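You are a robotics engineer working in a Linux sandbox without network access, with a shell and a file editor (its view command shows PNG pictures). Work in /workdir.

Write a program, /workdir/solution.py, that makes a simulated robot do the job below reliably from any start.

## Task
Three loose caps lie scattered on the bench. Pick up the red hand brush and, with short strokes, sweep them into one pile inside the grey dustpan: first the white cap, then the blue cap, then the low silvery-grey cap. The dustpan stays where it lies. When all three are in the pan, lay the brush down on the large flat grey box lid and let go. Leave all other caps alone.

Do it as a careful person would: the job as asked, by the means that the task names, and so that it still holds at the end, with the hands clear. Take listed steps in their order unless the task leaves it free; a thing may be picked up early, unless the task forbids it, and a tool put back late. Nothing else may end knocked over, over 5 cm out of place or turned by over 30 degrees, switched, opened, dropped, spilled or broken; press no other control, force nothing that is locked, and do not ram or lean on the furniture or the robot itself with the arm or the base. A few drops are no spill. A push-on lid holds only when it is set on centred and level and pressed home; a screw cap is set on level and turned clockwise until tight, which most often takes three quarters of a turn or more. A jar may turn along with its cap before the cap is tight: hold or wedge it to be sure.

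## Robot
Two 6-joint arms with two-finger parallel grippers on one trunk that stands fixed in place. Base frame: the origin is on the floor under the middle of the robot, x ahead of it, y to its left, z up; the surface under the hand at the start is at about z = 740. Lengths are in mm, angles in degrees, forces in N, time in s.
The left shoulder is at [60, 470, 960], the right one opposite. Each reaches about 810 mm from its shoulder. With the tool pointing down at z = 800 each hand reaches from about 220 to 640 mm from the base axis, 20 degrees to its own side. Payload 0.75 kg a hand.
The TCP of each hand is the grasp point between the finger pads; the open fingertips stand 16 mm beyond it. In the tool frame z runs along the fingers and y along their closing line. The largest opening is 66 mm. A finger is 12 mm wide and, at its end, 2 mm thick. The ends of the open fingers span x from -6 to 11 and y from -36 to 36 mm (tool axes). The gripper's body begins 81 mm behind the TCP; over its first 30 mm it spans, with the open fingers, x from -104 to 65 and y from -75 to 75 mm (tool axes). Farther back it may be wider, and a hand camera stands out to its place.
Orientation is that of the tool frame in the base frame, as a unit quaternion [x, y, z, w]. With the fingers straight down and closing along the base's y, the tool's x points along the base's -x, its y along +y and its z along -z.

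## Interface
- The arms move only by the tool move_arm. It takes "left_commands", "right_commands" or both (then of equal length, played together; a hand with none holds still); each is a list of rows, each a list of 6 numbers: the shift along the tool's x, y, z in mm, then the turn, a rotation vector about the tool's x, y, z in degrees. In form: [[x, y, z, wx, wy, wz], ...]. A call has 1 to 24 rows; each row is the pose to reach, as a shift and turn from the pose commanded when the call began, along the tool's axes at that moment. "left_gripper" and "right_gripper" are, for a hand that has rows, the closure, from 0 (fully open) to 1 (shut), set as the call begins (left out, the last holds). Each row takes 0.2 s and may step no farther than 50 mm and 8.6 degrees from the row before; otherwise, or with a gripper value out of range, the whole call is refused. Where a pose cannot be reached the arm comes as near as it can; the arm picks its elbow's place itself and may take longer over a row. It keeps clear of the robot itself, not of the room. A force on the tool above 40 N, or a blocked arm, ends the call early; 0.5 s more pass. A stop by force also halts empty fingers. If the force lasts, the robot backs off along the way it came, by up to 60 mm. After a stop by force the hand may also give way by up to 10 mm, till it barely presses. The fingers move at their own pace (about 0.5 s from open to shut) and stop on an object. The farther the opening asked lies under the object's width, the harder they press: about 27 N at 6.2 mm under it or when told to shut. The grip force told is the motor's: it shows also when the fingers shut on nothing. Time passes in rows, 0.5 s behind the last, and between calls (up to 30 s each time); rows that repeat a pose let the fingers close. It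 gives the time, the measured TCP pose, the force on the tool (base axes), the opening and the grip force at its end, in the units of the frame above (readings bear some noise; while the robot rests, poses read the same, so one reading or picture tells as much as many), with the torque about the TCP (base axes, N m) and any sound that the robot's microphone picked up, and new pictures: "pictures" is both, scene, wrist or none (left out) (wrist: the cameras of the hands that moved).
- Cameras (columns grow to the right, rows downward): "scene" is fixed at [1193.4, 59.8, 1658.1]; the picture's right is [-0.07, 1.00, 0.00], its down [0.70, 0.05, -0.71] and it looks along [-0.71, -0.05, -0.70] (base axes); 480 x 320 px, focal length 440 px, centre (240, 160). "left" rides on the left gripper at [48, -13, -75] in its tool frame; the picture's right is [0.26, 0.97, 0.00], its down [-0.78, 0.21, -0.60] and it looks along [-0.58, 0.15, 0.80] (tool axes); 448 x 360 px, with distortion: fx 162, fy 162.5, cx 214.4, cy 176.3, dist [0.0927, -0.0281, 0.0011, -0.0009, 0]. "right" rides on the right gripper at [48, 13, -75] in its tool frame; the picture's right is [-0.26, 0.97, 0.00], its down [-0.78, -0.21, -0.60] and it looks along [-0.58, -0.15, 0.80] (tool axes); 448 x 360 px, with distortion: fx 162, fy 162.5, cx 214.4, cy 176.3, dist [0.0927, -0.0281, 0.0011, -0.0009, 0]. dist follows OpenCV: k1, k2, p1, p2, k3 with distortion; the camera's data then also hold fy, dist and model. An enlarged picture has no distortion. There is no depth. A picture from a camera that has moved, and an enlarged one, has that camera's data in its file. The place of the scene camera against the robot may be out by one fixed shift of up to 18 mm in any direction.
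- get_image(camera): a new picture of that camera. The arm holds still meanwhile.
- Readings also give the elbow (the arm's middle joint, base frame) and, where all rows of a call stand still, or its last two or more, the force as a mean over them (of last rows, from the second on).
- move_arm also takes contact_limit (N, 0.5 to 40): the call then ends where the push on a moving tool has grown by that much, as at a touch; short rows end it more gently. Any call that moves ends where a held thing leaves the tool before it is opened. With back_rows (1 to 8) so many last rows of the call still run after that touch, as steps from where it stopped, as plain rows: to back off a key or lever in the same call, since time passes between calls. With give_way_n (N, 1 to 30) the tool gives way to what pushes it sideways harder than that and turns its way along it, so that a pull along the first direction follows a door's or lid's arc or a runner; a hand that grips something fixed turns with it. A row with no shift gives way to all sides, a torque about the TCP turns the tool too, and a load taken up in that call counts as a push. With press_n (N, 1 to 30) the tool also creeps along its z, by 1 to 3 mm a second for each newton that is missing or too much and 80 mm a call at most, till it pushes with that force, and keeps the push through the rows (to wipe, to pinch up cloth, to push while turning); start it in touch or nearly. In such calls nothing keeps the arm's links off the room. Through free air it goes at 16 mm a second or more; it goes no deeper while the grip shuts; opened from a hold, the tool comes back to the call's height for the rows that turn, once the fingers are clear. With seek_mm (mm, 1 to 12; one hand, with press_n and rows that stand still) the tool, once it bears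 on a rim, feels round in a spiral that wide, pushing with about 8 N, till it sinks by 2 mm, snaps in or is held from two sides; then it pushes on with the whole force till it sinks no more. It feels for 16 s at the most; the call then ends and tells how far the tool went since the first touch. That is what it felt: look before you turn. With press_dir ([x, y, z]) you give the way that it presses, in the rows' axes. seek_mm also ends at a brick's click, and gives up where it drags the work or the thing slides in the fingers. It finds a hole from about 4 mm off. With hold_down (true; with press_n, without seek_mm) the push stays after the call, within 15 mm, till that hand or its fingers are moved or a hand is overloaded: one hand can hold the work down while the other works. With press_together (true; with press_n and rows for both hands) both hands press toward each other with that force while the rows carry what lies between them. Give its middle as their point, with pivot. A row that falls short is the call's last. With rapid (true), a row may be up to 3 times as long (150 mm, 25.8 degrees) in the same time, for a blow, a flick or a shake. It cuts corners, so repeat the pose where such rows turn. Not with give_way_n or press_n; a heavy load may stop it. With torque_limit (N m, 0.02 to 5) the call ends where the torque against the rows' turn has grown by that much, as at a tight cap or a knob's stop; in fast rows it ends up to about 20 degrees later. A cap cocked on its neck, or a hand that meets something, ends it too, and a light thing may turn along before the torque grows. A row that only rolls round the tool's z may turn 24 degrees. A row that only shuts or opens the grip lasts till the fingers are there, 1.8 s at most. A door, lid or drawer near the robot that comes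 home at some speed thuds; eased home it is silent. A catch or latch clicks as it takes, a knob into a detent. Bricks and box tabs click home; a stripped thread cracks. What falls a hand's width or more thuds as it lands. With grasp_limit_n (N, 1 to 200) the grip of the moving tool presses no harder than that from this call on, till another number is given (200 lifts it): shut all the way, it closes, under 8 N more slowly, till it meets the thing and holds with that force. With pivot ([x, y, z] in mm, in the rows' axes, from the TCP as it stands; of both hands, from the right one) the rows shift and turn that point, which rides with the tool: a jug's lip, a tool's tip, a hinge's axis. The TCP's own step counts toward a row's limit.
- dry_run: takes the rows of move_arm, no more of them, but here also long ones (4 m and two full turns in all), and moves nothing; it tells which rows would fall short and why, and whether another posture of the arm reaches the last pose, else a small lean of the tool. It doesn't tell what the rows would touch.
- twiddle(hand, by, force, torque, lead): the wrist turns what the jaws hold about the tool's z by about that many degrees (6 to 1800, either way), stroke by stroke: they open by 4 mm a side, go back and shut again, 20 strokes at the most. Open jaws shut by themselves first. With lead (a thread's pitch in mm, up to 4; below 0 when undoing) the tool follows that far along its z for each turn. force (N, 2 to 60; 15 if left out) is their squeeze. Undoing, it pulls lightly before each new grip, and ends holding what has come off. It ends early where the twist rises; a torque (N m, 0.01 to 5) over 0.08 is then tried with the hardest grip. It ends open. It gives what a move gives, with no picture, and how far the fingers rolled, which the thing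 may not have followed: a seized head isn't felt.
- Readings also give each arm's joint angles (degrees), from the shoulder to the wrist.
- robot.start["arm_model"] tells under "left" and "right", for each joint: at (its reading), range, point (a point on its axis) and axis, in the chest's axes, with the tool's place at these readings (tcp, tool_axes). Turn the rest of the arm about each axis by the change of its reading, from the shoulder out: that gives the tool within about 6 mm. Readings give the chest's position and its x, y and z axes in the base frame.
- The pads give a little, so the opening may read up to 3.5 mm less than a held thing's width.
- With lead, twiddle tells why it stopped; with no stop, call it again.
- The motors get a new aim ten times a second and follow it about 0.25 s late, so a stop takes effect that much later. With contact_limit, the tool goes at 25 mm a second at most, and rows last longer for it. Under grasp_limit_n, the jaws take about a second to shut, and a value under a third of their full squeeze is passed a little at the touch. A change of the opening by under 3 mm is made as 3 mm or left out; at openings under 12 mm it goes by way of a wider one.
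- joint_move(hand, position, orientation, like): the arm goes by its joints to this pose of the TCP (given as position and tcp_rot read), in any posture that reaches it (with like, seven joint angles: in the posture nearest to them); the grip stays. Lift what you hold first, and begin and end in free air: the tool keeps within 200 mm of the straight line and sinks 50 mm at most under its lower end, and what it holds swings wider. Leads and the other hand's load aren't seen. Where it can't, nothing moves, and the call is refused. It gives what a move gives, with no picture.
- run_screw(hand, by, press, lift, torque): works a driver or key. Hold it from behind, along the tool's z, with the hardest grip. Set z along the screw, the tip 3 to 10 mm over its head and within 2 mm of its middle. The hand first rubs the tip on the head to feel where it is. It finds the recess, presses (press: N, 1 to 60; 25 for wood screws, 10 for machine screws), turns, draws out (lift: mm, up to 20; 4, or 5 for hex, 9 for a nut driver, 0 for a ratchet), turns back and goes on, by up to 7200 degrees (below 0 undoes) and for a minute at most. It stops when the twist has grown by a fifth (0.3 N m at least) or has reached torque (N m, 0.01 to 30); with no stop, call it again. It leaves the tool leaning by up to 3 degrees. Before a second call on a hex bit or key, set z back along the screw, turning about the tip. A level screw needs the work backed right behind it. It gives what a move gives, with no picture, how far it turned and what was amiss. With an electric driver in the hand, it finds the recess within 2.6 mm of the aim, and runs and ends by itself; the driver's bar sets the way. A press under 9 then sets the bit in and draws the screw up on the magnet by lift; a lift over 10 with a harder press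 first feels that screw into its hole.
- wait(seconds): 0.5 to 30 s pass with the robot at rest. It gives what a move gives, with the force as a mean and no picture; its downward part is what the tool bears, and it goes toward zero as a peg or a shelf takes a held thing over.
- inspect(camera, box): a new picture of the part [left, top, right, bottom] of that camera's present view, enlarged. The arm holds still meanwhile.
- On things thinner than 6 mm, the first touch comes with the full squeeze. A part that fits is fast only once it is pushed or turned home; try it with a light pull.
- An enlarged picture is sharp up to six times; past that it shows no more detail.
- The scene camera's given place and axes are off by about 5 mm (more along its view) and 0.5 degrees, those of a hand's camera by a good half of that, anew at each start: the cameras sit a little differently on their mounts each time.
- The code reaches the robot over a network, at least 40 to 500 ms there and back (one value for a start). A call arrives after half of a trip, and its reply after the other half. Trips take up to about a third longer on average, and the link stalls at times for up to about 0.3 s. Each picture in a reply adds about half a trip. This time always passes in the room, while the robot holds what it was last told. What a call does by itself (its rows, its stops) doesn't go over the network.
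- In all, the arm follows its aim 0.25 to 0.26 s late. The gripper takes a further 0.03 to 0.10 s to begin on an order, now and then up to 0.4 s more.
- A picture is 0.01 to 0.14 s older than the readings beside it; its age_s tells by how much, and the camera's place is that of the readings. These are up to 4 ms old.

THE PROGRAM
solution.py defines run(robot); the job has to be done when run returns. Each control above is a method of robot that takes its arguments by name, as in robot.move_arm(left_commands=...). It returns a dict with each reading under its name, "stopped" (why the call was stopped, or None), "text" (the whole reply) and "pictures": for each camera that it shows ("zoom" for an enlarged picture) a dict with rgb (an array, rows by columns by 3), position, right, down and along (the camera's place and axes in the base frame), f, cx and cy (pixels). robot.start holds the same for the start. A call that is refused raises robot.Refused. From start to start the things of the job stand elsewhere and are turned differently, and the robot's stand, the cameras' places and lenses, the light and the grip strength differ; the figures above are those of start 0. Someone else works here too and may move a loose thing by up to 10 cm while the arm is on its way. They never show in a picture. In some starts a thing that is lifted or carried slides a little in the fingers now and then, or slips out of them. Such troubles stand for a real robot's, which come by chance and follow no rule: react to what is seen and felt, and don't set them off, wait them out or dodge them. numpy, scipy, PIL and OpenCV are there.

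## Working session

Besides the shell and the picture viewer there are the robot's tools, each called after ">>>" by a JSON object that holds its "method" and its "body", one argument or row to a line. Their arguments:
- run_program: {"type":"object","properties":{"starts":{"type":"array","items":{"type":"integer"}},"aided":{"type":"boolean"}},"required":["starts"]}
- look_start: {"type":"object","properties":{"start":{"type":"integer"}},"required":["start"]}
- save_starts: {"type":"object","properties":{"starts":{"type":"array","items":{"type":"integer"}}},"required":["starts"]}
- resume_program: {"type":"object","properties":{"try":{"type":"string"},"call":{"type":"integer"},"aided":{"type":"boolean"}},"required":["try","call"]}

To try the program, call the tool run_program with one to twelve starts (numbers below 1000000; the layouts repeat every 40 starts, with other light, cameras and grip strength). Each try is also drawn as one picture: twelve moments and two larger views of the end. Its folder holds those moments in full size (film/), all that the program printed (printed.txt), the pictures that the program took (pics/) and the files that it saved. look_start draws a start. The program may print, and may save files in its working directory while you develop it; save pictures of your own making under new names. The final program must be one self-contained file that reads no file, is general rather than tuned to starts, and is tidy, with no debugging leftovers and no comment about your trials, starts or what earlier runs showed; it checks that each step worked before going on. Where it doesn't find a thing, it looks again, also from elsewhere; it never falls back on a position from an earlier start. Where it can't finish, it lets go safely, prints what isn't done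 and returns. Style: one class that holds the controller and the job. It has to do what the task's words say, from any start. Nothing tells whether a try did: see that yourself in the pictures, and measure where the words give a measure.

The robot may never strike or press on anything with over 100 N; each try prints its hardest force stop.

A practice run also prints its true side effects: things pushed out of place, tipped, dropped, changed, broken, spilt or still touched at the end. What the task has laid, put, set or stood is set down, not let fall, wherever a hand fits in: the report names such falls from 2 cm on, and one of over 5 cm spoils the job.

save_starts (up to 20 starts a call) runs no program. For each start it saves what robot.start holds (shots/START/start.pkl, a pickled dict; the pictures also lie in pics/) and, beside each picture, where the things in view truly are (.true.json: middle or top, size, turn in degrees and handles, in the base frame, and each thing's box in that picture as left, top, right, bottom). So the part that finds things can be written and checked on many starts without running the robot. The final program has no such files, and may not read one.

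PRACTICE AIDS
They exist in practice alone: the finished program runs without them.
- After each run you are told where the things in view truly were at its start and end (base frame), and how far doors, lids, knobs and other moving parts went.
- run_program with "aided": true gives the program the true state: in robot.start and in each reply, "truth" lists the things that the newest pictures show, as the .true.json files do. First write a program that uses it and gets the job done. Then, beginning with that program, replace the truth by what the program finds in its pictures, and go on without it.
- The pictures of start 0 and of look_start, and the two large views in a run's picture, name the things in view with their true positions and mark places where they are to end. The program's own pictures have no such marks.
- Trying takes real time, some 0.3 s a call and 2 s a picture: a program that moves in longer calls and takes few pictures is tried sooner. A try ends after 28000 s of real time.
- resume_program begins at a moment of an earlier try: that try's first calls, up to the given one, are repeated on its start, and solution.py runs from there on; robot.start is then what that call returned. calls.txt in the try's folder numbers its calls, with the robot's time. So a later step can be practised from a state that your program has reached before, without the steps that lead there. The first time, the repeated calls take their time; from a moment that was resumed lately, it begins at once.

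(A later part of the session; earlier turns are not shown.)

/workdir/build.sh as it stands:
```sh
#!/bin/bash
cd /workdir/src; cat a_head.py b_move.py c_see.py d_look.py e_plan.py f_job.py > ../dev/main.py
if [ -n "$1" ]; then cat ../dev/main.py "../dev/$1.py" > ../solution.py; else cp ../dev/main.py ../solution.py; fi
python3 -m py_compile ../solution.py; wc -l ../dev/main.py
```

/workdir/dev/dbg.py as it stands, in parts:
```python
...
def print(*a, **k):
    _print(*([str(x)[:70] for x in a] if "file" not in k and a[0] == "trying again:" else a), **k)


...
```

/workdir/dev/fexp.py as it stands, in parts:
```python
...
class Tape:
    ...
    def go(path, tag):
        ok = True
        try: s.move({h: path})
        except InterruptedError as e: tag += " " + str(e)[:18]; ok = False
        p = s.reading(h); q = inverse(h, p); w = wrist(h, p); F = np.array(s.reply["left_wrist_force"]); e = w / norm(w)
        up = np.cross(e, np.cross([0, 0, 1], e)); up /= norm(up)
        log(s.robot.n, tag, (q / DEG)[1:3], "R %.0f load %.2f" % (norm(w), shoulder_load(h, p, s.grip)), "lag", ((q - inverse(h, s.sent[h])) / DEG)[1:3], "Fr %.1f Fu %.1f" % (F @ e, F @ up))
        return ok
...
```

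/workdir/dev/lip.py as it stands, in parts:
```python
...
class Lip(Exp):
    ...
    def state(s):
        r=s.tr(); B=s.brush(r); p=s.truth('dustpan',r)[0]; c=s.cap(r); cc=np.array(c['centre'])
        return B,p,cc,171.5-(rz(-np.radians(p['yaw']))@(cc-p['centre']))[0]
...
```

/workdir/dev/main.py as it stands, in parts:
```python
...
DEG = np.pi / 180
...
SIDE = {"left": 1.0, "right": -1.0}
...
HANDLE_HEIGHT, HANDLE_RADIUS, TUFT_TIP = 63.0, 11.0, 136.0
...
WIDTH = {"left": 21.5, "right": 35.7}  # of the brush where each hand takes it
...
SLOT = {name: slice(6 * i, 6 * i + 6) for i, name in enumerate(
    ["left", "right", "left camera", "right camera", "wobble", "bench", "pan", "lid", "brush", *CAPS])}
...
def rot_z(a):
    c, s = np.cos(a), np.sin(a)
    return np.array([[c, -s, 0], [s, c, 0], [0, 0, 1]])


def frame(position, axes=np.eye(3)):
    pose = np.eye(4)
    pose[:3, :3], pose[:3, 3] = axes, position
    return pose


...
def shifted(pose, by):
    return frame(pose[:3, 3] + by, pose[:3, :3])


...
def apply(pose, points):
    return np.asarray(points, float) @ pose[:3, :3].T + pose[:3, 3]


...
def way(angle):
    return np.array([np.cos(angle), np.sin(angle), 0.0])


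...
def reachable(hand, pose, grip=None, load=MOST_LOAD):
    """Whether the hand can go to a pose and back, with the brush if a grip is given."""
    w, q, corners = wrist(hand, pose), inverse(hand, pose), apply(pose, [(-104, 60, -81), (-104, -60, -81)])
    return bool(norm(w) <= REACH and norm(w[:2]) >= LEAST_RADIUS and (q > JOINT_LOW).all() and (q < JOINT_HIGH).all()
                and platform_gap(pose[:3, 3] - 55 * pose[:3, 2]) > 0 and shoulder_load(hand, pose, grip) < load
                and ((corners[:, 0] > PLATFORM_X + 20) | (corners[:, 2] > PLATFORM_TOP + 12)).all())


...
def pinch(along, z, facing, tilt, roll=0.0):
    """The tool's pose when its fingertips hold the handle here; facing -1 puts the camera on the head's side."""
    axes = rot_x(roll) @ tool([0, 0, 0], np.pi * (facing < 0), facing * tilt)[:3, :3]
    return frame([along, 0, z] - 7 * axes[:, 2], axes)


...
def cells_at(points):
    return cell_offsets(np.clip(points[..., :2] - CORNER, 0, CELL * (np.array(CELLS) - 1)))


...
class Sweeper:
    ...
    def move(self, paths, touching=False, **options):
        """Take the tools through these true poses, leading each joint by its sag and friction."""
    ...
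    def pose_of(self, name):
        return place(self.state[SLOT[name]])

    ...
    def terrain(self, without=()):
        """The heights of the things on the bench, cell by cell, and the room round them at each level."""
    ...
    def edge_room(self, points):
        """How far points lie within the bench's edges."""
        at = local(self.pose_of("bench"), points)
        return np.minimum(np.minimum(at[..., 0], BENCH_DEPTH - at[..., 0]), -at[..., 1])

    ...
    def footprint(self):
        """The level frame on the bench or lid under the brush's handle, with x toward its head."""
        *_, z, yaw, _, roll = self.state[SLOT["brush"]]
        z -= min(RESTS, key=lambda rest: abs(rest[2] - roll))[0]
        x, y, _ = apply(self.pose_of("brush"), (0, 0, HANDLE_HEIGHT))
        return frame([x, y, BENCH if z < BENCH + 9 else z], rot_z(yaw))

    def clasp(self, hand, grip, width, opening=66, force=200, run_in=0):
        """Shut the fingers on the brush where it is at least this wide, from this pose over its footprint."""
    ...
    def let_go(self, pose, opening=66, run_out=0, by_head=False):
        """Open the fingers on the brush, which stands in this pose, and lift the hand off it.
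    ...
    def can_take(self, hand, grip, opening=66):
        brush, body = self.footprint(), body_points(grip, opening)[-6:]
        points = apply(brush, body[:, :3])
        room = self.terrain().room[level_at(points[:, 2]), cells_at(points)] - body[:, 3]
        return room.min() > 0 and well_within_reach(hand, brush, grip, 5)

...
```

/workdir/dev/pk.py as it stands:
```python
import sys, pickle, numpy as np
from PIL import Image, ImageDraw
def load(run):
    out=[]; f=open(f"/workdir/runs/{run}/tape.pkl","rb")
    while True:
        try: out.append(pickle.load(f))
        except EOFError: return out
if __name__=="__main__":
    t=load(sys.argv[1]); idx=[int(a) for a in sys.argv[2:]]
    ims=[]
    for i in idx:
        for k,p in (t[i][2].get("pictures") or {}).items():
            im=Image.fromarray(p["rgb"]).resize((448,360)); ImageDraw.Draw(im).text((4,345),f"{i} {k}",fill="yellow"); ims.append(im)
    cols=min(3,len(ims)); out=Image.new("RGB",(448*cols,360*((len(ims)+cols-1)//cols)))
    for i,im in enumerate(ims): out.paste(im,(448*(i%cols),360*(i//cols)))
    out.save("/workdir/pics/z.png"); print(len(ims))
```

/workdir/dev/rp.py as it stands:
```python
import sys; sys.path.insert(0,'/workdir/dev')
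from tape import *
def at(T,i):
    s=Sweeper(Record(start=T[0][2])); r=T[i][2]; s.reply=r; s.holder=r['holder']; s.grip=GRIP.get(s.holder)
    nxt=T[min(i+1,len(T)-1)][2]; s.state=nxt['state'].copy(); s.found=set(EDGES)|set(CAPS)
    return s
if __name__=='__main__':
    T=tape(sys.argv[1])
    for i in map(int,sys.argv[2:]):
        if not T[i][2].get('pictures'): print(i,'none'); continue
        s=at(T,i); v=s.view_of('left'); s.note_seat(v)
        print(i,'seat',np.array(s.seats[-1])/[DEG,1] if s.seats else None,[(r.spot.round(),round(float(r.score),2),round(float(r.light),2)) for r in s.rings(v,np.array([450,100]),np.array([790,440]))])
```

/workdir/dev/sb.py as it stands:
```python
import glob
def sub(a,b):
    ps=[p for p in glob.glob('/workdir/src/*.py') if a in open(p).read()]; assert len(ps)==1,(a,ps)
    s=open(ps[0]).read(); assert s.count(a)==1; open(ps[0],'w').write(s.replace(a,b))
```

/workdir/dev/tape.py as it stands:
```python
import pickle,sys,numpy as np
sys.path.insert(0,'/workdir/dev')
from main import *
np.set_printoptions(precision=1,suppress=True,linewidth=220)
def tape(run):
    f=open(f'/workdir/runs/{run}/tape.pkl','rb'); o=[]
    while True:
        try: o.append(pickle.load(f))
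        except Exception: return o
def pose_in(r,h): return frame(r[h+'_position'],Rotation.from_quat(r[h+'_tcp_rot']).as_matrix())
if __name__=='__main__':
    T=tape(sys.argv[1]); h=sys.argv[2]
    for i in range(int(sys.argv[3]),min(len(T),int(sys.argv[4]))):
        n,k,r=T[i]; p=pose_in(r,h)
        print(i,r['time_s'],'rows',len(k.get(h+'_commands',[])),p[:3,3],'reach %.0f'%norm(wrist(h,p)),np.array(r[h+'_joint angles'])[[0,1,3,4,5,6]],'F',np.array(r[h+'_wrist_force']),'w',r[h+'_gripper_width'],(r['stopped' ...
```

```bash
cd /workdir && grep -v "track_caps\|sweep_stroke $\|look left\|look right" runs/088_start757/log.txt | sed 's/ door [0-9]* age [0-9inf]*//' | cut -c1-140 | tail -32; cd dev; python3 tape.py 088_start757 left 335 370 | cut -c1-140
```

```text
[289 760s] take left w 21.5 seat 1/0
[289 760s] next_stroke grey at [160.1 213.5] dir 59 turn -165 L 45.0 hold [ 1. 60.  6.  0.]  price 66.8
[293 774s] find_cap grey[714  84] pan[652 307]/-136 seat 4/6 w 21.5 OFF along 4 side -2
[293 774s] next_stroke grey at [111.9 203.1] dir 52 turn -172 L 55.0 hold [ 1. 25.  3. 14.]  price 60.1
[298 795s] find_cap grey[748 126] pan[652 307]/-136 seat 7/10 w 21.5 OFF along -0 side -1
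[309 812s] put brush[400 -60]/0/r0/z0
[310 815s] check_brush left True brush[401 -61]/1/r0/z-1
[316 827s] settle -1/-2
[316 827s] take left w 21.5 seat -1/-2
[316 827s] next_stroke grey at [ 57.7 196.7] dir 74 turn -150 L 25.0 hold [  1.  60.   3. -28.]  price 54.9
[320 843s] find_cap grey[754 143] pan[652 307]/-136 seat 5/8 w 21.6 OFF along -8 side -0
[320 843s] next_stroke grey at [ 42.7 188.5] dir 52 turn -172 L 25.0 hold [ 1. 25.  3. 28.]  price 57.2
[325 864s] find_cap grey[767 159] pan[652 307]/-135 seat 11/16 w 21.5 OFF along -4 side -0
[336 882s] put brush[400 -60]/0/r0/z0
[337 884s] check_brush left True brush[399 -62]/0/r0/z-1
[343 897s] settle -2/-2
[343 897s] take left w 21.4 seat -2/-2
[343 897s] next_stroke grey at [ 22.1 186.3] dir 74 turn -150 L 15.0 hold [  1.  60.   3. -28.]  price 58.2
[347 912s] find_cap grey[768 166] pan[652 307]/-136 seat 6/10 w 21.5 OFF along -7 side 1
[347 912s] next_stroke grey at [ 15.5 181.8] dir 52 turn -172 L 80.0 hold [ 1. 25.  3. 28.]  price 41.5
   STOPPED 350 stopped in row 7 (left hand): the held thing left 
[350 923s] put raised the brush left the hand
[354 938s] search_brush False brush[433 -71]/-30/r0/z0
[355 941s] search_brush False brush[433 -71]/-30/r0/z0
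[356 944s] search_brush False brush[433 -71]/-30/r0/z0
[359 959s] search_brush False brush[433 -71]/-30/r0/z0
[360 963s] search_brush False brush[433 -71]/-30/r0/z0
[362 973s] search_brush True brush[ 313 -134]/-36/r180/z69
[362 973s] find_brush brush[ 313 -134]/-36/r180/z69
[363 977s] check_brush right True brush[ 306 -128]/-36/r180/z70
[369 996s] search_brush True brush[ 293 -123]/-39/r90/z18
[369 996s] find_brush brush[ 293 -123]/-39/r90/z18
335 880.4 rows 3 [353.6 -69.5 818.8] reach 563 [ 70.5  54.6  54.3 -33.7  61.2  85.7] F [-2.   5.5  0.4] w 65.8 
336 882.2 rows 6 [354.7 -68.8 866.4] reach 566 [ 70.5  50.5  53.1 -32.8  65.3  82.7] F [-9.5 27.3 -0.9] w 65.8 
337 884.4 rows 7 [ 230.7  -57.8 1055. ] reach 591 [ 77.   37.5  36.2 -13.7  95.8  59.1] F [ -7.2  30.6 -12.7] w 65.8 
338 888.4 rows 16 [353.2 -62.  860. ] reach 565 [ 70.2  50.5  53.8 -31.6  66.2  82.4] F [-9.3 25.3  0.9] w 65.8 
339 890.1 rows 6 [352.4 -66.4 799.7] reach 565 [ 70.5  56.6  53.9 -33.5  61.3  86.1] F [-1.3  4.5  4.3] w 65.8 
340 891.6 rows 3 [352.3 -65.2 798.3] reach 565 [ 70.5  56.9  53.7 -33.5  61.7  85.8] F [-7.8 25.5  3.9] w 21.4 
341 894.5 rows 12 [347.5 -52.7 922.4] reach 568 [ 70.3  44.9  52.  -29.6  73.2  77.4] F [-10.   28.7  -5.3] w 21.4 
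342 895.8 rows 3 [348.3 -53.  921.4] reach 569 [ 70.2  45.1  51.7 -29.2  73.3  77.3] F [-8.4 23.3 -4.8] w 21.8 
343 896.8 rows 2 [348.8 -53.1 921.6] reach 569 [ 70.2  45.1  51.7 -29.4  73.2  77.4] F [-3.1 10.1 -0.2] w 21.4 
344 901.8 rows 17 [660.  145.7 914.1] reach 561 [22.9 47.1 55.7 31.2 39.6  0.3] F [-23.1   9.   -1.4] w 21.5 
345 904.9 rows 12 [671.7 169.7 819.3] reach 537 [ 21.4  52.8  66.5  53.7  20.7 -25.2] F [ -0.4   0.4 -10.6] w 21.5 
346 910.4 rows 24 [ 589.7  227.9 1063.7] reach 505 [20.  17.  78.4 20.6 41.6  9.6] F [22.4 -7.5  2.4] w 21.5 
347 912.0 rows 5 [ 492.3  396.6 1023.8] reach 432 [ 14.2   0.6 100.1 -12.3  56.   35.4] F [17.5 -3.9 -0.1] w 21.5 
348 915.8 rows 11 [654.4 127.5 918.7] reach 548 [ 34.6  44.7  61.5 -33.6  30.3   9.3] F [-19.7  14.3  -1.3] w 21.7 
349 920.4 rows 19 [386.3 -43.3 970.2] reach 540 [ 62.4  33.   64.9 -18.7  53.8  40.9] F [-3.6  6.7 -1.4] w 21.4 
350 922.8 rows 7 [399.  -58.6 870.5] reach 538 [ 62.1  43.3  65.9 -22.   44.1  46.3] F [-3.   7.4 -1.4] w 0.0 stopped in row 7 (
351 928.3 rows 24 [ 422.   338.8 1108.1] reach 474 [21.3 -5.2 88.4 -2.6 80.9 18.5] F [15.1 -5.8  6.9] w 0.0 
352 930.3 rows 7 [ 335.4  532.8 1101.3] reach 440 [-14.7 -15.   98.2   2.6  95.6   5.7] F [13.   2.9  7. ] w 0.0 
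353 934.1 rows 0 [ 333.5  533.7 1100.8] reach 439 [-15.  -15.   98.3   2.7  95.8   5.6] F [10.   1.9  3.3] w 0.0 
354 938.0 rows 0 [ 333.   533.6 1100.7] reach 439 [-15.  -15.1  98.4   2.7  95.9   5.5] F [9.9 1.6 2.7] w 0.0 
355 940.8 rows 0 [ 332.9  533.5 1100.9] reach 439 [-15.  -15.2  98.4   2.7  95.9   5.5] F [7.7 1.3 1.2] w 0.0 
356 944.0 rows 0 [ 332.6  533.4 1101. ] reach 439 [-15.  -15.2  98.5   2.7  95.9   5.5] F [6.5 1.4 1. ] w 0.0 
357 950.6 rows 0 [ 332.1  533.4 1101. ] reach 438 [-15.1 -15.3  98.5   2.7  95.9   5.5] F [5.7 0.6 0.7] w 0.0 
358 953.8 rows 0 [ 331.9  533.4 1101.2] reach 438 [-15.1 -15.4  98.5   2.7  95.9   5.5] F [5.9 0.8 0.4] w 0.0 
359 958.6 rows 21 [404.8  94.9 974.9] reach 550 [ 46.6  31.2  60.9   1.9  87.  -72.5] F [-16.4  17.5  -6.5] w 0.0 
360 962.8 rows 12 [234.9  95.1 975.9] reach 463 [ 64.   11.3  91.6   2.2  76.  -55.5] F [  8.6 -16.8   2.1] w 0.0 
361 969.1 rows 21 [ 333.1  532.6 1100.7] reach 438 [-14.7 -15.3  98.5   2.5  95.8   5.9] F [ 0.9 -0.5 -9. ] w 0.0 
362 972.7 rows 0 [ 333.1  533.  1102.2] reach 439 [-14.6 -15.4  98.3   2.3  95.8   6.3] F [ 2.2  2.4 -5.4] w 0.0 
363 976.8 rows 0 [ 333.2  533.2 1103.4] reach 440 [-14.6 -15.4  98.2   2.3  95.8   6.3] F [ 4.1  1.5 -2.9] w 0.0 
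364 980.9 rows 0 [ 333.2  532.9 1104.2] reach 440 [-14.6 -15.5  98.1   2.3  95.8   6.3] F [ 4.4  1.6 -1.7] w 0.0 
365 983.1 rows 0 [ 333.1  532.9 1104.6] reach 440 [-14.6 -15.6  98.1   2.3  95.8   6.3] F [ 4.8  1.7 -1.2] w 0.0 
366 987.3 rows 0 [ 333.1  532.9 1105.1] reach 440 [-14.6 -15.6  98.    2.3  95.8   6.3] F [ 4.3  1.8 -0.6] w 0.0 
367 988.9 rows 0 [ 333.1  532.9 1105.3] reach 440 [-14.6 -15.7  98.    2.3  95.8   6.3] F [ 4.2  1.2 -0.4] w 0.0 
368 993.5 rows 0 [ 332.7  532.7 1105.7] reach 440 [-14.6 -15.7  98.    2.3  95.9   6.3] F [3.9 2.  0.4] w 0.0 
369 995.5 rows 0 [ 332.7  532.7 1105.9] reach 440 [-14.6 -15.7  98.    2.3  95.9   6.3] F [4.2 1.3 0.7] w 0.0 
```

```bash
cd /workdir && for f in runs/0[678]*/printed.txt; do s=$(grep -h "stopping" $f | cut -c1-70); [ -n "$s" ] && echo "${f:5:12} $s"; done | tail -50; ls -d runs/0[678]*/ | wc -l; echo slips; grep -c "left the hand" runs/0{79,80,81,82,83,84,88}*/printed.txt | awk -F: '$2>0{printf "%s:%s ",substr($1,6,12),$2; n++} END{print n, NR}'
```

```text
066_start401 stopping: the white cap isn't to be seen; not done: the white cap isn'
066_start403 stopping: no hand reaches the brush; not done: the white cap isn't in 
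066_start404 stopping: the brush can't take the grey cap to the pan's mouth; not do
066_start410 stopping: the brush can't take the white cap to the pan's mouth; not d
073_start403 stopping: no hand reaches the brush; not done: the white cap isn't in 
076_start504 stopping: the white cap isn't to be seen; not done: the white cap isn'
076_start511 stopping: the brush can't take the white cap to the pan's mouth; not d
077_start519 stopping: the brush can't take the white cap to the pan's mouth; not d
078_start529 stopping: the white cap isn't to be seen; not done: the white cap isn'
080_start552 stopping: too many tries; not done: the blue cap isn't in the pan, the
080_start556 stopping: the brush can't take the blue cap to the pan's mouth; not do
081_start564 stopping: too many tries; not done: the white cap isn't in the pan, th
083_start724 stopping: too many tries; not done: the blue cap isn't in the pan, the
084_start717 stopping: the grey cap isn't to be seen; not done: the grey cap isn't 
088_start757 stopping: no hand reaches the brush; not done: the grey cap isn't in t
172
slips
082_start592:1 084_start672:1 084_start717:2 088_start743:2 088_start757:1 5 64
```

View /workdir/runs/088_start757/film.png

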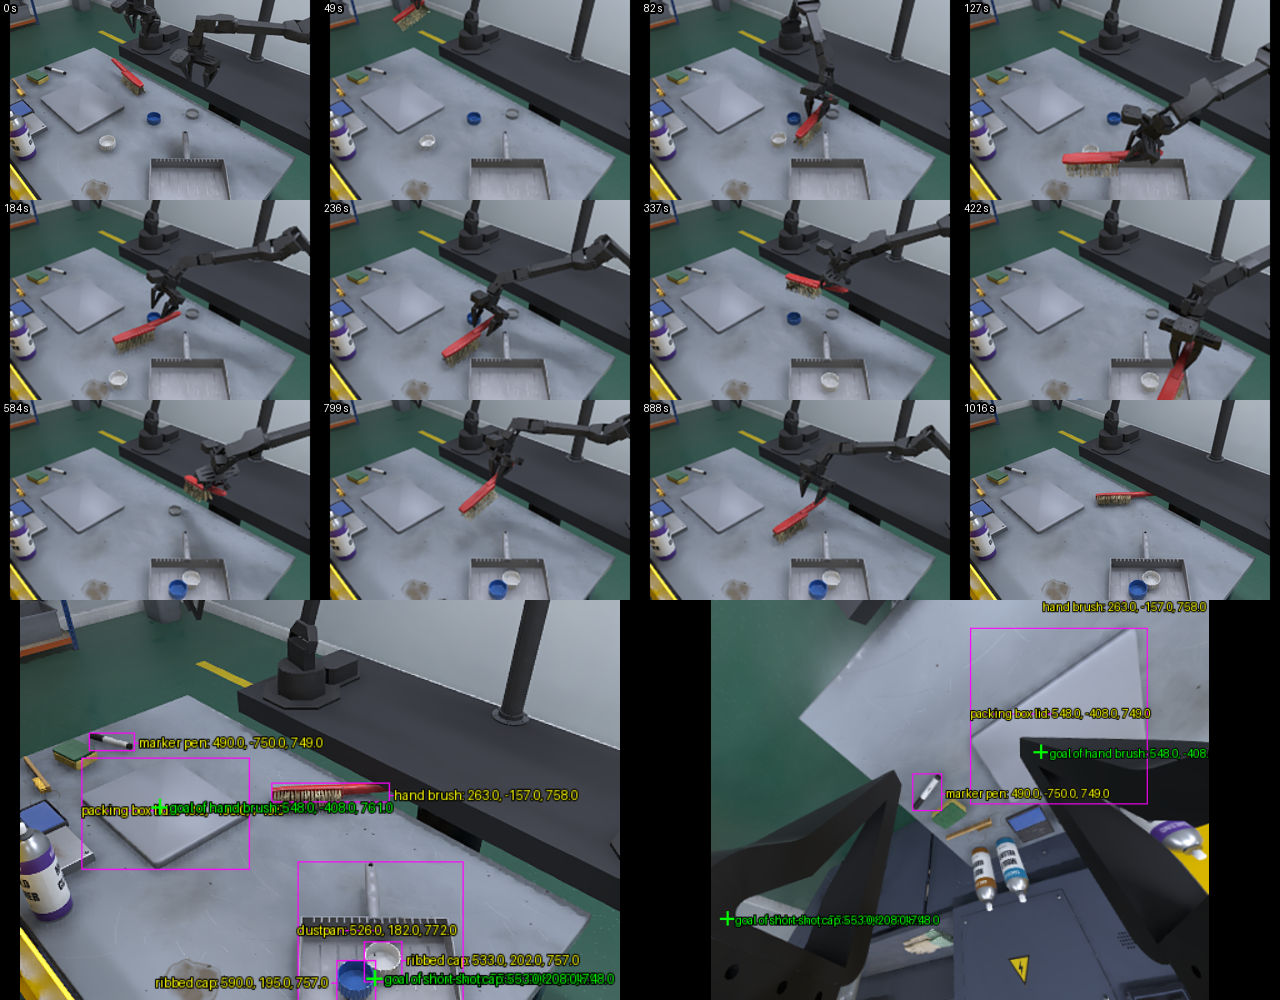

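```bash
cd /workdir/dev && python3 pk.py 088_start757 354 356 362 363 368 369; python3 tape.py 088_start757 right 362 370 | cut -c1-140; cat dbg.py | head -70
```

```text
6
362 972.7 rows 14 [ 196.4 -155.1  965.9] reach 290 [ 69.6 -18.1 134.1 -10.3  30.9  17.6] F [ 1.  -0.5  8.1] w 65.8 
363 976.8 rows 4 [ 255.5 -177.8  972.7] reach 357 [ 54.2  -9.  118.9   4.5  53.4  -8.1] F [-7.2 -9.9 -3.4] w 65.8 
364 980.9 rows 17 [217.5 -66.7 866.7] reach 424 [ 52.3  25.  102.4  43.8  62.3  64.5] F [ -8.1 -10.    4.3] w 43.8 
365 983.1 rows 8 [228.5 -49.7 791.8] reach 425 [ 52.6  35.1 102.2  50.9  51.6  48.9] F [-2.4 -5.  30.5] w 43.8 
366 987.3 rows 3 [226.4 -51.3 784.2] reach 425 [ 52.5  36.3 102.2  51.5  51.6  49.6] F [ 4.8  5.2 23.8] w 0.0 
367 988.9 rows 3 [219.7 -59.3 765.5] reach 423 [ 52.5  38.6 102.8  51.9  51.6  50.7] F [-0.7  0.6  4.2] w 65.9 
368 993.5 rows 19 [ 287.  -108.1  972.9] reach 483 [56.6 16.1 85.4  2.9 80.6 -4.9] F [ 0.8  0.4 -7.9] w 65.9 
369 995.5 rows 6 [ 320.5 -232.8 1051.6] reach 411 [ 37.1 -11.2 105.9   9.9  70.5 -25.8] F [10.8  8.7  5. ] w 65.9 


# ---- debugging footer
import pickle, time, traceback
np.set_printoptions(precision=1, suppress=True, linewidth=220)
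LOG = open("log.txt", "w")


def log(*a):
    print(*a, file=LOG, flush=True)


class Tape:
    def __init__(s, robot):
        s.robot, s.start, s.Refused, s.n, s.pics = robot, robot.start, robot.Refused, 0, 0
        s.file = open("tape.pkl", "wb"); pickle.dump(("start", {}, dict(robot.start)), s.file)
        s.truth = []
        s.note(robot.start)

    def note(s, r):
        if r.get("truth"): s.truth = r["truth"]

    def __getattr__(s, name):
        def call(**k):
            r = getattr(s.robot, name)(**k); s.n += 1
            pickle.dump((name, k, dict(r, state=s.me.state.copy(), holder=s.me.holder)), s.file); s.file.flush(); s.note(r)
            if r.get("stopped"): log("   STOPPED", s.n, r["stopped"][:50])
            return r
        return call


def true_of(truth, name, near):
    kinds = {"white": "ribbed cap", "blue": "ribbed cap", "grey": "short-shot cap", "pan": "dustpan", "lid": "packing box lid", "brush": "hand brush"}
    c = [t for t in truth if t["name"] == kinds.get(name)]
    if not c: return None
    t = min(c, key=lambda t: norm(np.array(t.get("centre", t.get("top")))[:2] - near[:2]))
    p, a = np.array(t.get("centre", t.get("top")), float), t.get("yaw", 0) * DEG
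    if name == "pan": p, a = p + 171.5 * way(a), a + np.pi
    return p, a


def err(self, name):
    v = self.state[SLOT[name]]; t = true_of(self.robot.truth, name, v)
    o = f"{name}{v[:2].round().astype(int)}"
    if name not in CAPS: o += f"/{wrap(v[3]) / DEG:.0f}"
    if name == "brush": o += f"/r{v[5] / DEG:.0f}/z{v[2] - BENCH:.0f}"
    if t is not None:
        o += f" e{(v[:2] - t[0][:2]).round().astype(int)}"
        if name not in CAPS: o += f"/{wrap((v[3] - t[1]) * (2 if name == 'lid' else 1)) / DEG / (2 if name == 'lid' else 1):.1f}"
    return o


def traced(name, after=None):
    inner = getattr(Sweeper, name)

    def outer(self, *a, **k):
        try:
            r = inner(self, *a, **k)
        except Exception as e:
            log(f"[{self.robot.n} {self.reply['time_s']:.0f}s] {name} raised {str(e)[:40]}"); raise
        log(f"[{self.robot.n} {self.reply['time_s']:.0f}s] {name}", after(self, r, *a, **k) if after else "")
        return r
    setattr(Sweeper, name, outer)


def stroke_text(self, st, name):
    at = local(self.pose_of("pan"), self.spot_of(name))[:2]
    if st is None: return f"{name} at {at} stays"
    return (f"{name} at {at} dir {wrap(st.direction) / DEG:.0f} turn {wrap(st.direction - self.state[SLOT['pan']][3]) / DEG:.0f} L {st.length} hold {(st.hold / [1, 1, DEG, DEG]).round()}"
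            f" {'MOUNT gap %.0f' % st.gap if st.mounts else ''} price {st.price:.1f}")
```

View /workdir/pics/z.png

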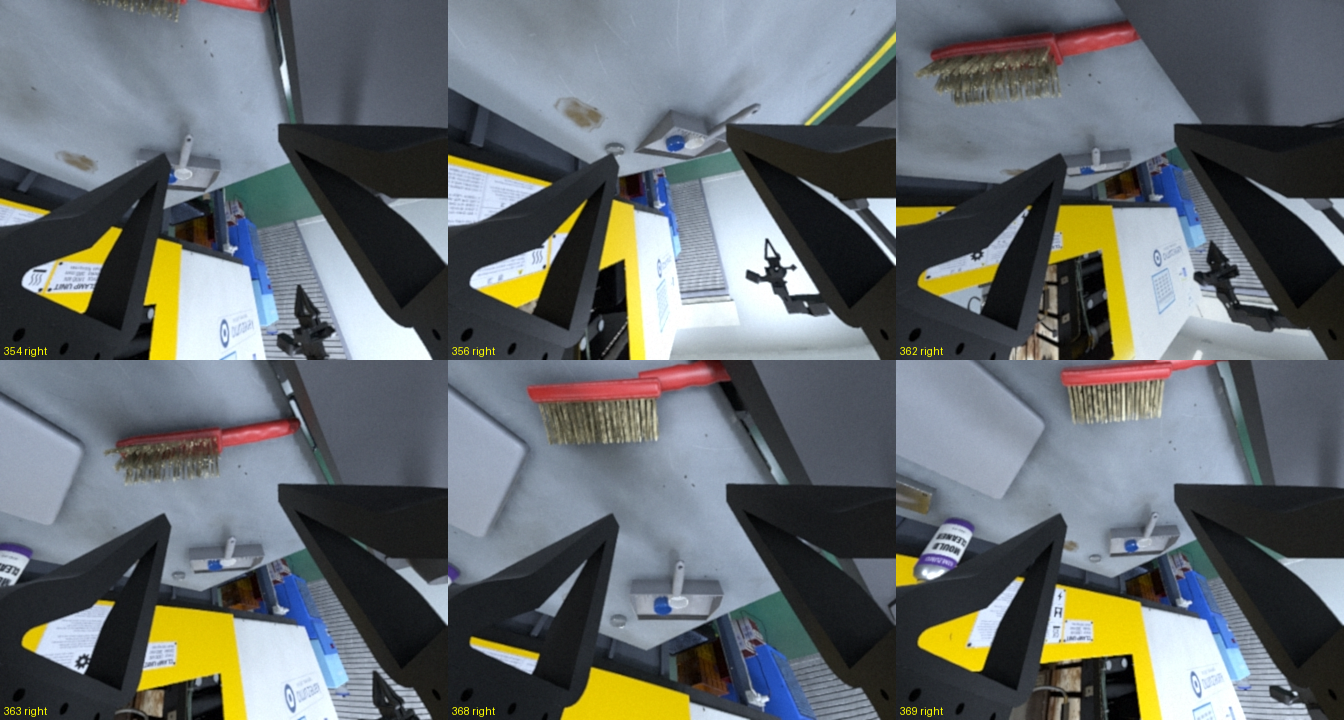

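```bash
cd /workdir/dev && for r in 066_start403 073_start403; do grep "find_brush" ../runs/$r/log.txt | tail -2; done; cat > nk.py <<'E'
from rp import *
T=tape('088_start757'); s=at(T,369); s.holder=None
rng=np.random.default_rng(0)
def options(s,alongs):
    roll=s.state[SLOT['brush']][5]; side=round(np.sin(roll)); z=15 if side else 13 if roll else HANDLE_HEIGHT-3
    for lean,along,hand,facing,tilt in product((0,25,-25,40,-40),alongs,SIDE,(1,-1),(0,20,35,48,-20,-35,-50)):
        g=pinch(along,z+abs(lean)/7,facing,tilt*DEG,lean*DEG)
        if s.can_take(hand,g,34): return lean,along,hand,facing,tilt
land=s.terrain(); s.terrain=lambda without=():land
print(s.state[SLOT['brush']],s.footprint()[:3,3],options(s,(-112,-80,-128)),options(s,(-60,-42)))
n=0;a=0;b=0
for _ in range(150):
    x,y,h=rng.uniform(200,340),rng.uniform(-250,250),rng.uniform(-np.pi,np.pi)
    s.state[SLOT['brush']]=[x,y,758,h,0,np.pi/2]
    com=apply(s.footprint(),(30,0,0))
    if s.edge_room(com)<15: continue
    n+=1
    if not options(s,(-112,-80,-128)):
        a+=1; o=options(s,(-60,-42)); b+=o is not None
print(n,a,b)
E
OMP_NUM_THREADS=1 python3 nk.py
```

```text
[ 293.3 -122.6  758.1    5.6   -0.     1.6] [ 253.3 -171.2  740. ] None (0, -42, 'right', 1, -35)
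124 15 12grep: ../runs/066_start403/log.txt: No such file or directory
```

```bash
cd /workdir/dev && cat > ed.py <<'E'
from sb import sub
sub('''    def plan_laying(self):
        """A hand, its pinch on the lying brush's handle and on the hanging brush, a spot, and the way down to it."""
        roll = self.state[SLOT["brush"]][5]
        side, flip = round(np.sin(roll)), -1 if roll else 1
        z, height, last_tilt = (15, 22, 20) if side else (13 if roll else HANDLE_HEIGHT - 3, HANDLE_HEIGHT + 4, 45)
        near = self.footprint() @ frame([0, 0, 0], rot_z(np.pi * (flip < 0)))
        for lean, along, hand, facing in product((0, 25, -25, 40, -40), (-112, -80, -128), SIDE, (1, -1)):
            grips = [pinch(along, z + abs(lean) / 7, facing, tilt * DEG, lean * DEG)
                     for tilt in (0, 20, 35, 48, -20, -35, -50)]
            grip = next((grip for grip in grips if self.can_take(hand, grip, 34)), None)
            if grip is None:
                continue
''','''    def pinches(self, alongs):
        """The ways in which a hand can pinch the brush's handle at these places along it, the plainest first."""
        roll = self.state[SLOT["brush"]][5]
        z = 15 if round(np.sin(roll)) else 13 if roll else HANDLE_HEIGHT - 3
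        for lean, along, hand, facing in product((0, 25, -25, 40, -40), alongs, SIDE, (1, -1)):
            grips = [pinch(along, z + abs(lean) / 7, facing, tilt * DEG, lean * DEG)
                     for tilt in (0, 20, 35, 48, -20, -35, -50)]
            grip = next((grip for grip in grips if self.can_take(hand, grip, 34)), None)
            if grip is not None:
                yield hand, grip, along, z, facing

    def drag_out(self):
        """Drag the brush by its neck toward the middle of the work, when the rest of its handle is out of reach."""
        land, brush = self.terrain(), self.footprint()
        body = apply(self.pose_of("brush"), list(product(range(-20, 141, 32), (-18, 18), (0, HANDLE_HEIGHT))))
        inward = np.arctan2(-brush[1, 3] / 3, 480 - brush[0, 3])
        for (hand, grip, *_), aside in product(self.pinches((-60, -42)), (0, 25, -25, 50, -50)):
            shifts = np.arange(20, 91, 10)[:, None] * way(inward + aside * DEG)
            path = [shifted(brush @ grip, shift + [0, 0, 4]) for shift in shifts]
            if land.outside[cells_at(body + shifts[:, None])].min() > 8 and reachable(hand, path[-1], grip):
                start = self.clasp(hand, grip, WIDTH["left"], 44, run_in=25 * abs(grip[2, 1]))
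                self.holder, self.grip = hand, np.linalg.inv(self.pose_of("brush")) @ start
                self.slide_and_leave([shifted(start, shift + [0, 0, 4]) for shift in shifts], shifts[-1])
                return
        raise RuntimeError("no hand reaches the brush")

    def slide_and_leave(self, path, shift=0, run_out=0):
        """Lead the pinched brush over the bench along a path that shifts it by this much, and let go."""
        try:
            self.move({self.holder: path}, touching=True)
        finally:
            if self.holder:
                self.let_go(shifted(self.footprint(), shift), 44, run_out)
        self.found.discard("brush")

    def plan_laying(self):
        """A hand, its pinch on the lying brush's handle and on the hanging brush, a spot, and the way down to it."""
        roll = self.state[SLOT["brush"]][5]
        side, flip = round(np.sin(roll)), -1 if roll else 1
        height, last_tilt = (22, 20) if side else (HANDLE_HEIGHT + 4, 45)
        near = self.footprint() @ frame([0, 0, 0], rot_z(np.pi * (flip < 0)))
        for hand, grip, along, z, facing in self.pinches((-112, -80, -128)):
''')
sub('''                                  path=[spot @ pose for pose in laying])
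        raise RuntimeError("no hand reaches the brush")
''','''                                  path=[spot @ pose for pose in laying])
        return None
''')
sub('''        plan = self.plan_laying()
''','''        plan = self.plan_laying()
        if plan is None:
            self.drag_out()
            return
''')
sub('''                try:
                    self.move({hand: path}, touching=True)
                finally:
                    if self.holder:
                        self.let_go(self.footprint(), 44, run_out=30)
                self.found.discard("brush")
                return True
''','''                self.slide_and_leave(path, run_out=30)
                return True
''')
sub('''            path = [shifted(brush @ grip, shift + [0, 0, 4]) for shift in shifts]
            if land.outside[cells_at(body + shifts[:, None])].min() > 8 and reachable(hand, path[-1], grip):
''','''            clear = land.outside[cells_at(body + shifts[:, None])].min() > 8
            if clear and reachable(hand, shifted(brush @ grip, shifts[-1]), grip):
''')
E
PYTHONPATH=. python3 ed.py; cd ..; ./build.sh dbg; awk 'length>120' src/*.py; tail -45 dev/dbg.py
```

```text
1843 ../dev/main.py

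def seat_text(self):
    return f"{self.seat()[0] / DEG:.0f}/{self.seat()[1]:.0f}" if self.seats else ""


def cap_text(self, r, name):
    e = getattr(self, "expected", {}).pop(name, None); o = ""
    if e is not None:
        d = rot_z(-e[1]) @ (self.spot_of(name) - e[0]); o = f" OFF along {d[0]:.0f} side {d[1]:.0f}"
    return err(self, name) + " " + err(self, "pan") + f" door {np.median(self.doors):.0f} age {self.pan_age} seat {seat_text(self)} w {self.opening('left'):.1f}" + o


def swept_text(self, r, name, st):
    self.expected = {name: (self.spot_of(name), st.direction)}
    return ""


traced("survey", lambda self, r: "\n   " + "\n   ".join(err(self, n) for n in (*EDGES, *CAPS)) + f"\n   offs {self.state[:12] / DEG}")
traced("take", lambda self, r, hand, *a: f"{hand} w {self.opening(hand):.1f} seat {seat_text(self)}")
traced("settle", lambda self, r: seat_text(self))
traced("put", lambda self, r, pose: err(self, "brush"))
traced("check_brush", lambda self, r, hand: f"{hand} {r} " + err(self, "brush"))
traced("search_brush", lambda self, r, *a: f"{r} " + err(self, "brush"))
traced("find_brush", lambda self, r: err(self, "brush"))
traced("find_pan", lambda self, r, hand: err(self, "pan"))
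traced("find_lid", lambda self, r: err(self, "lid"))
traced("find_cap", cap_text)
traced("next_stroke", stroke_text)
traced("sweep_stroke", swept_text)
traced("look", lambda self, r, hand, *a, **k: f"{hand} {r.seen if r else None}")
traced("track_caps", lambda self, r, *a: r)


_print = print
def print(*a, **k):
    _print(*([str(x)[:70] for x in a] if "file" not in k and a[0] == "trying again:" else a), **k)


def run(robot):
    t = time.time(); s = Sweeper(Tape(robot)); s.robot.me = s
    try:
        s.work()
    except Exception:
        log(traceback.format_exc()); print("CRASH", traceback.format_exc().splitlines()[-3:])
    print(f"calls {s.robot.n} swept {len(s.swept)} laid {s.laid} wall {time.time() - t:.0f}")
```

>>> {"method": "resume_program", "body": {
  "try": "088_start757",
  "call": 369
}}

```text
start 757: the program ran to its end; ended at 1345 s after 76 calls; force stops 8, the hardest at 63 N; side effects: none; picture: runs/089_start757/film.png
truly, at the start (base frame, mm): hand brush middle [289.0, -409.0, 779.0], turned 80.0 degrees; ribbed cap middle [619.0, -124.0, 753.0], turned -173.0 degrees; dustpan middle [526.0, 182.0, 772.0], turned 44.0 degrees; ribbed cap middle [402.0, -101.0, 753.0], turned -125.0 degrees; short-shot cap middle [263.0, -11.0, 748.0], turned -112.0 degrees; packing box lid middle [548.0, -408.0, 749.0], turned -90.0 degrees
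truly, at the end (base frame, mm): hand brush middle [233.0, -197.0, 758.0], turned -66.0 degrees; ribbed cap middle [533.0, 202.0, 757.0], turned -162.0 degrees; dustpan middle [526.0, 182.0, 772.0], turned 44.0 degrees; ribbed cap middle [590.0, 195.0, 757.0], turned -143.0 degrees; short-shot cap middle [769.0, 157.0, 748.0], turned -147.0 degrees; packing box lid middle [548.0, -408.0, 749.0], turned -90.0 degrees; marker pen middle [490.0, -750.0, 749.0], turned -70.0 degrees
truly, parts that move: mould cleaner spray button slides from 0 (shut) to 3 (open) mm: -0 at the start, -0 to -0 on the way, -0 at the end; right bench drawer slides from 0 (shut) to 360 (open) mm: 0 at the start, 0 to 0 on the way, 0 at the end; left bench drawer slides from 0 (shut) to 360 (open) mm: 0 at the start, 0 to 0 on the way, 0 at the end
trying again: the brush left the hand
trying again: the brush isn't where it was
trying again: the brush isn't where it was
trying again: stopped in row 8 (right hand): the force on the tool passed its limit 
trying again: stopped in row 6 (right hand): the force on the tool passed its limit 
trying again: the brush isn't where it was
trying again: stopped in row 4 (right hand): the force on the tool passed its limit 
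trying again: the brush left the hand
trying again: stopped in row 9 (right hand): the force on the tool passed its limit 
trying again: stopped in row 9 (right hand): the force on the tool passed its limit 
trying again: stopped in row 9 (right hand): the force on the tool passed its limit 
trying again: stopped in row 8 (right hand): the force on the tool passed its limit 
stopping: too many tries; not done: the white cap isn't in the pan, the blue cap isn't in the pan, the grey cap isn't in the pan, the brush isn't on the lid
calls 76 swept 0 laid False wall 420
```

```bash
cd /workdir && cut -c1-120 runs/089_start757/log.txt | grep -v "look " | head -50; cd dev; python3 tape.py 089_start757 right 7 45 | cut -c1-150; python3 - <<'E'
from tape import *
T=tape('089_start757'); print([i for i in range(7,45) if T[i][2].get('pictures')])
E
```

```text
[7 1015s] search_brush True brush[ 325 -152]/-42/r90/z18
[7 1015s] survey 
   brush[ 325 -152]/-42/r90/z18
   pan[653 315]/-135
   lid[ 554 -422]/89
   bench[193 403]/2
   white[537 214]
   blue[597 208]
   grey[772 174]
   offs [-0.4  0.1  0.1 -2.5  0.8 -0.3 -0.8  0.  -0.3 -2.3 -1.5  2.4]
[9 1037s] check_brush right True brush[ 323 -151]/-41/r90/z18
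   STOPPED 13 stopped in row 6 (right hand): the held thing left
[15 1055s] search_brush True brush[ 316 -235]/-39/r180/z69
[15 1055s] find_brush brush[ 316 -235]/-39/r180/z69
[17 1062s] check_brush right False brush[ 316 -234]/-39/r180/z69
[19 1065s] search_brush True brush[ 315 -169]/-45/r90/z17
[19 1065s] find_brush brush[ 315 -169]/-45/r90/z17
[20 1079s] check_brush right False brush[ 315 -169]/-45/r90/z17
[22 1082s] search_brush True brush[ 253 -181]/134/r180/z71
[22 1082s] find_brush brush[ 253 -181]/134/r180/z71
[23 1087s] check_brush right True brush[ 254 -182]/134/r180/z70
   STOPPED 25 stopped in row 8 (right hand): the force on the to
[27 1098s] search_brush True brush[ 321 -172]/-46/r90/z18
[27 1098s] find_brush brush[ 321 -172]/-46/r90/z18
[30 1108s] check_brush right True brush[ 322 -173]/-46/r90/z18
   STOPPED 32 stopped in row 6 (right hand): the force on the to
[34 1122s] search_brush True brush[ 320 -158]/-48/r90/z17
[34 1122s] find_brush brush[ 320 -158]/-48/r90/z17
[37 1131s] check_brush right False brush[ 326 -165]/-48/r90/z18
[39 1134s] search_brush False brush[ 326 -165]/-48/r90/z18
[40 1141s] search_brush True brush[ 309 -150]/-46/r90/z18
[40 1141s] find_brush brush[ 309 -150]/-46/r90/z18
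[41 1157s] check_brush right True brush[ 315 -155]/-47/r90/z18
   STOPPED 45 stopped in row 4 (right hand): the force on the to
[48 1173s] search_brush True brush[ 286 -197]/-63/r90/z18
[48 1173s] find_brush brush[ 286 -197]/-63/r90/z18
[52 1213s] check_brush right True brush[ 296 -215]/-63/r90/z19
   STOPPED 54 stopped in row 9 (right hand): the force on the to
[56 1226s] search_brush True brush[ 289 -203]/-63/r90/z18
[56 1226s] find_brush brush[ 289 -203]/-63/r90/z18
[59 1261s] check_brush right True brush[ 293 -210]/-63/r90/z19
   STOPPED 61 stopped in row 9 (right hand): the force on the to
[63 1273s] search_brush False brush[ 293 -211]/-63/r90/z19
[64 1279s] search_brush True brush[ 288 -202]/-63/r90/z18
[64 1279s] find_brush brush[ 288 -202]/-63/r90/z18
[67 1315s] check_brush right True brush[ 293 -210]/-63/r90/z19
   STOPPED 69 stopped in row 9 (right hand): the force on the to
[71 1327s] search_brush True brush[ 230 -206]/116/r180/z70
[71 1327s] find_brush brush[ 230 -206]/116/r180/z70
[73 1333s] check_brush right True brush[ 230 -209]/117/r180/z70
7 1015.3 rows 7 [ 332.8 -542.7 1097.8] reach 440 [-15.4 -14.2  98.    0.7  96.2   4.7] F [13.5 -2.4  5.2] w 65.9 
8 1034.0 rows 0 [ 330.3 -542.5 1098.8] reach 440 [-15.4 -14.5  98.2   0.6  96.6   4.6] F [ 6.  -1.7  1.3] w 65.9 
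9 1037.2 rows 13 [ 299.5 -253.9  973.7] reach 338 [ 36.3 -13.6 123.4  11.3  55.7 -30.8] F [-0.2  0.9  7.6] w 65.9 
10 1041.4 rows 17 [ 217.5 -148.3  865.2] reach 356 [ 44.3  15.1 119.3  44.6  59.2  56.1] F [ -7.2 -10.1   3.2] w 43.9 
11 1043.6 rows 8 [ 220.1 -147.   764.4] reach 352 [ 44.1  31.1 120.1  54.6  47.8  40.5] F [-6.4 -8.2  7.7] w 43.9 
12 1046.2 rows 3 [ 221.6 -145.7  764.2] reach 353 [ 44.1  31.1 120.   54.9  47.5  40. ] F [-2.6 -4.2  6.3] w 22.3 
13 1048.6 rows 16 [ 220.6 -146.6  896.3] reach 364 [ 44.1  11.2 117.4  42.6  63.   60.2] F [-1.2 -2.7  0. ] w 0.0 stopped in row 6 (
14 1052.2 rows 14 [172.9 -53.3 972.1] reach 486 [73.8 16.7 84.6  2.2 80.5 27.1] F [ -3.5 -15.7  -3.8] w 0.0 
15 1054.6 rows 7 [ 254.3 -195.   969.3] reach 344 [ 52.3 -11.4 121.9   5.2  53.1 -10.3] F [ 8.  11.3  2.4] w 0.0 
16 1060.2 rows 3 [ 253.9 -195.4  969.2] reach 344 [ 52.3 -11.5 122.    5.3  53.1 -10.7] F [0.3 0.8 1.6] w 65.9 
17 1061.8 rows 4 [ 248.9 -259.4  969.9] reach 304 [ 47.2 -21.8 131.1   1.6  54.5   0.6] F [8.7 9.7 0.8] w 65.9 
18 1063.1 rows 2 [ 247.8 -261.4  969.8] reach 302 [ 47.2 -22.1 131.3   1.4  54.9   1.2] F [8.  6.5 0.9] w 65.9 
19 1065.2 rows 6 [ 369.3 -224.1  972.2] reach 454 [ 37.3  10.1  94.1   2.3  77.9 -38.8] F [-11.6  -7.4  -4.3] w 65.9 
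20 1079.0 rows 3 [ 326.8 -203.7  972.6] reach 438 [ 43.8   6.7  98.6   2.2  76.7 -32.7] F [12.2 12.2  2.1] w 65.9 
21 1080.4 rows 2 [ 325.1 -203.3  971.9] reach 437 [ 44.    6.6  98.8   2.2  76.6 -32.4] F [13.5 11.5  2.1] w 65.9 
22 1082.5 rows 6 [ 196.7 -106.5  973.4] reach 447 [68.1  8.5 96.   2.5 77.  21.6] F [ -4.6 -13.7  -3.3] w 65.9 
23 1086.7 rows 3 [ 243.4 -162.2  971.8] reach 421 [ 58.    3.4 103.    2.2  75.5  11.5] F [ 8.5 13.9  1.9] w 65.9 
24 1090.2 rows 14 [ 326.9 -270.5  862.9] reach 355 [ 35.6   8.6 119.6   2.5  53.7 -99.4] F [1.7 1.5 6.4] w 43.9 
25 1092.3 rows 8 [ 330.3 -271.6  781.7] reach 338 [  35.5   19.9  123.4    2.1   37.4 -100.2] F [-4.1 -1.8  6.5] w 42.9 stopped in row 8 (
26 1095.0 rows 10 [ 238.4 -248.4  971.5] reach 359 [ 49.5 -10.2 118.6   2.4  73.3 -57. ] F [ 0.9  0.8 -9.1] w 40.4 
27 1097.9 rows 10 [180.8 -77.7 973.9] reach 468 [71.6 12.7 90.1  2.7 79.  25. ] F [ -5.3 -15.   -3.5] w 40.4 
28 1104.6 rows 3 [179.4 -75.8 974.6] reach 469 [71.9 12.9 89.6  2.5 79.2 25.4] F [ -3.1 -11.3  -1.6] w 66.0 
29 1105.9 rows 3 [ 203.3 -108.6  972.5] reach 448 [67.1  8.8 95.7  2.4 77.4 21. ] F [ 7.4 16.7  2.2] w 66.0 
30 1108.5 rows 8 [ 289.7 -292.8  969.3] reach 308 [ 34.1 -20.4 130.2   6.4  54.1 -14.2] F [10.1  7.3  1.7] w 66.0 
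31 1112.8 rows 17 [ 220.9 -164.9  866.9] reach 333 [ 35.2  18.  124.6  59.2  65.8  40.4] F [-9.2 -6.8  5.4] w 44.0 
32 1114.5 rows 7 [ 230.3 -156.3  803.2] reach 338 [ 35.1  29.6 123.5  66.5  59.9  30.3] F [4.4 5.2 1.2] w 44.0 stopped in row 6 (
33 1119.4 rows 20 [ 280.1 -290.6  969.9] reach 303 [ 35.9 -21.7 131.1   5.7  54.3 -12.5] F [ 2.1  1.2 -7.9] w 44.0 
34 1121.7 rows 7 [ 201.1 -115.2  971.1] reach 442 [67.2  7.7 97.6  2.1 76.7 20.1] F [ -5.8 -12.8  -4.5] w 44.0 
35 1127.8 rows 3 [ 200.6 -112.8  971.7] reach 444 [67.4  8.  97.   2.3 77.  20.5] F [-3.6 -8.3 -0.7] w 66.0 
36 1129.0 rows 2 [197.2 -98.4 970.4] reach 455 [68.7 10.5 93.9  2.2 77.8 21.8] F [ -4.9 -14.5  -3.8] w 66.0 
37 1131.1 rows 6 [ 330.2 -231.9  971.4] reach 424 [ 40.2   4.  102.3   2.1  76.1  -6.2] F [13.5 10.5  1. ] w 66.0 
38 1132.4 rows 2 [ 331.  -233.   971.4] reach 423 [ 39.9   3.8 102.5   2.2  75.8  -6.5] F [12.2 10.1  1.1] w 66.0 
39 1134.5 rows 6 [ 206.  -103.   972.3] reach 452 [67.3  9.7 94.6  2.1 77.2 20.9] F [ -6.6 -13.5  -4.6] w 66.0 
40 1141.1 rows 20 [ 438.3 -240.1 1052.5] reach 537 [ 30.2  18.5  66.5   2.4  97.2 118.7] F [-16.7  -9.8  -8.6] w 66.0 
41 1156.8 rows 11 [ 272.7 -147.6  972.1] reach 448 [ 55.5   8.7  96.    2.2  77.7 129.7] F [10.8 15.4  1.9] w 66.0 
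42 1159.2 rows 8 [ 222.3 -146.7  880.9] reach 416 [ 43.6  24.1 104.5  38.3  80.5  80.5] F [0.9 2.3 4.9] w 44.0 
43 1161.6 rows 9 [ 220.5 -141.9  774.4] reach 412 [ 44.1  38.2 105.7  42.2  67.5  70.6] F [ 8.9  1.4 15.6] w 42.9 
44 1164.2 rows 3 [ 215.1 -141.9  769.9] reach 410 [ 44.7  38.8 106.   42.5  67.3  70.4] F [0.1 1.  8.3] w 27.4 
[7, 9, 14, 15, 17, 18, 19, 20, 21, 22, 23, 26, 27, 29, 30, 33, 34, 36, 37, 38, 39, 40, 41]
```

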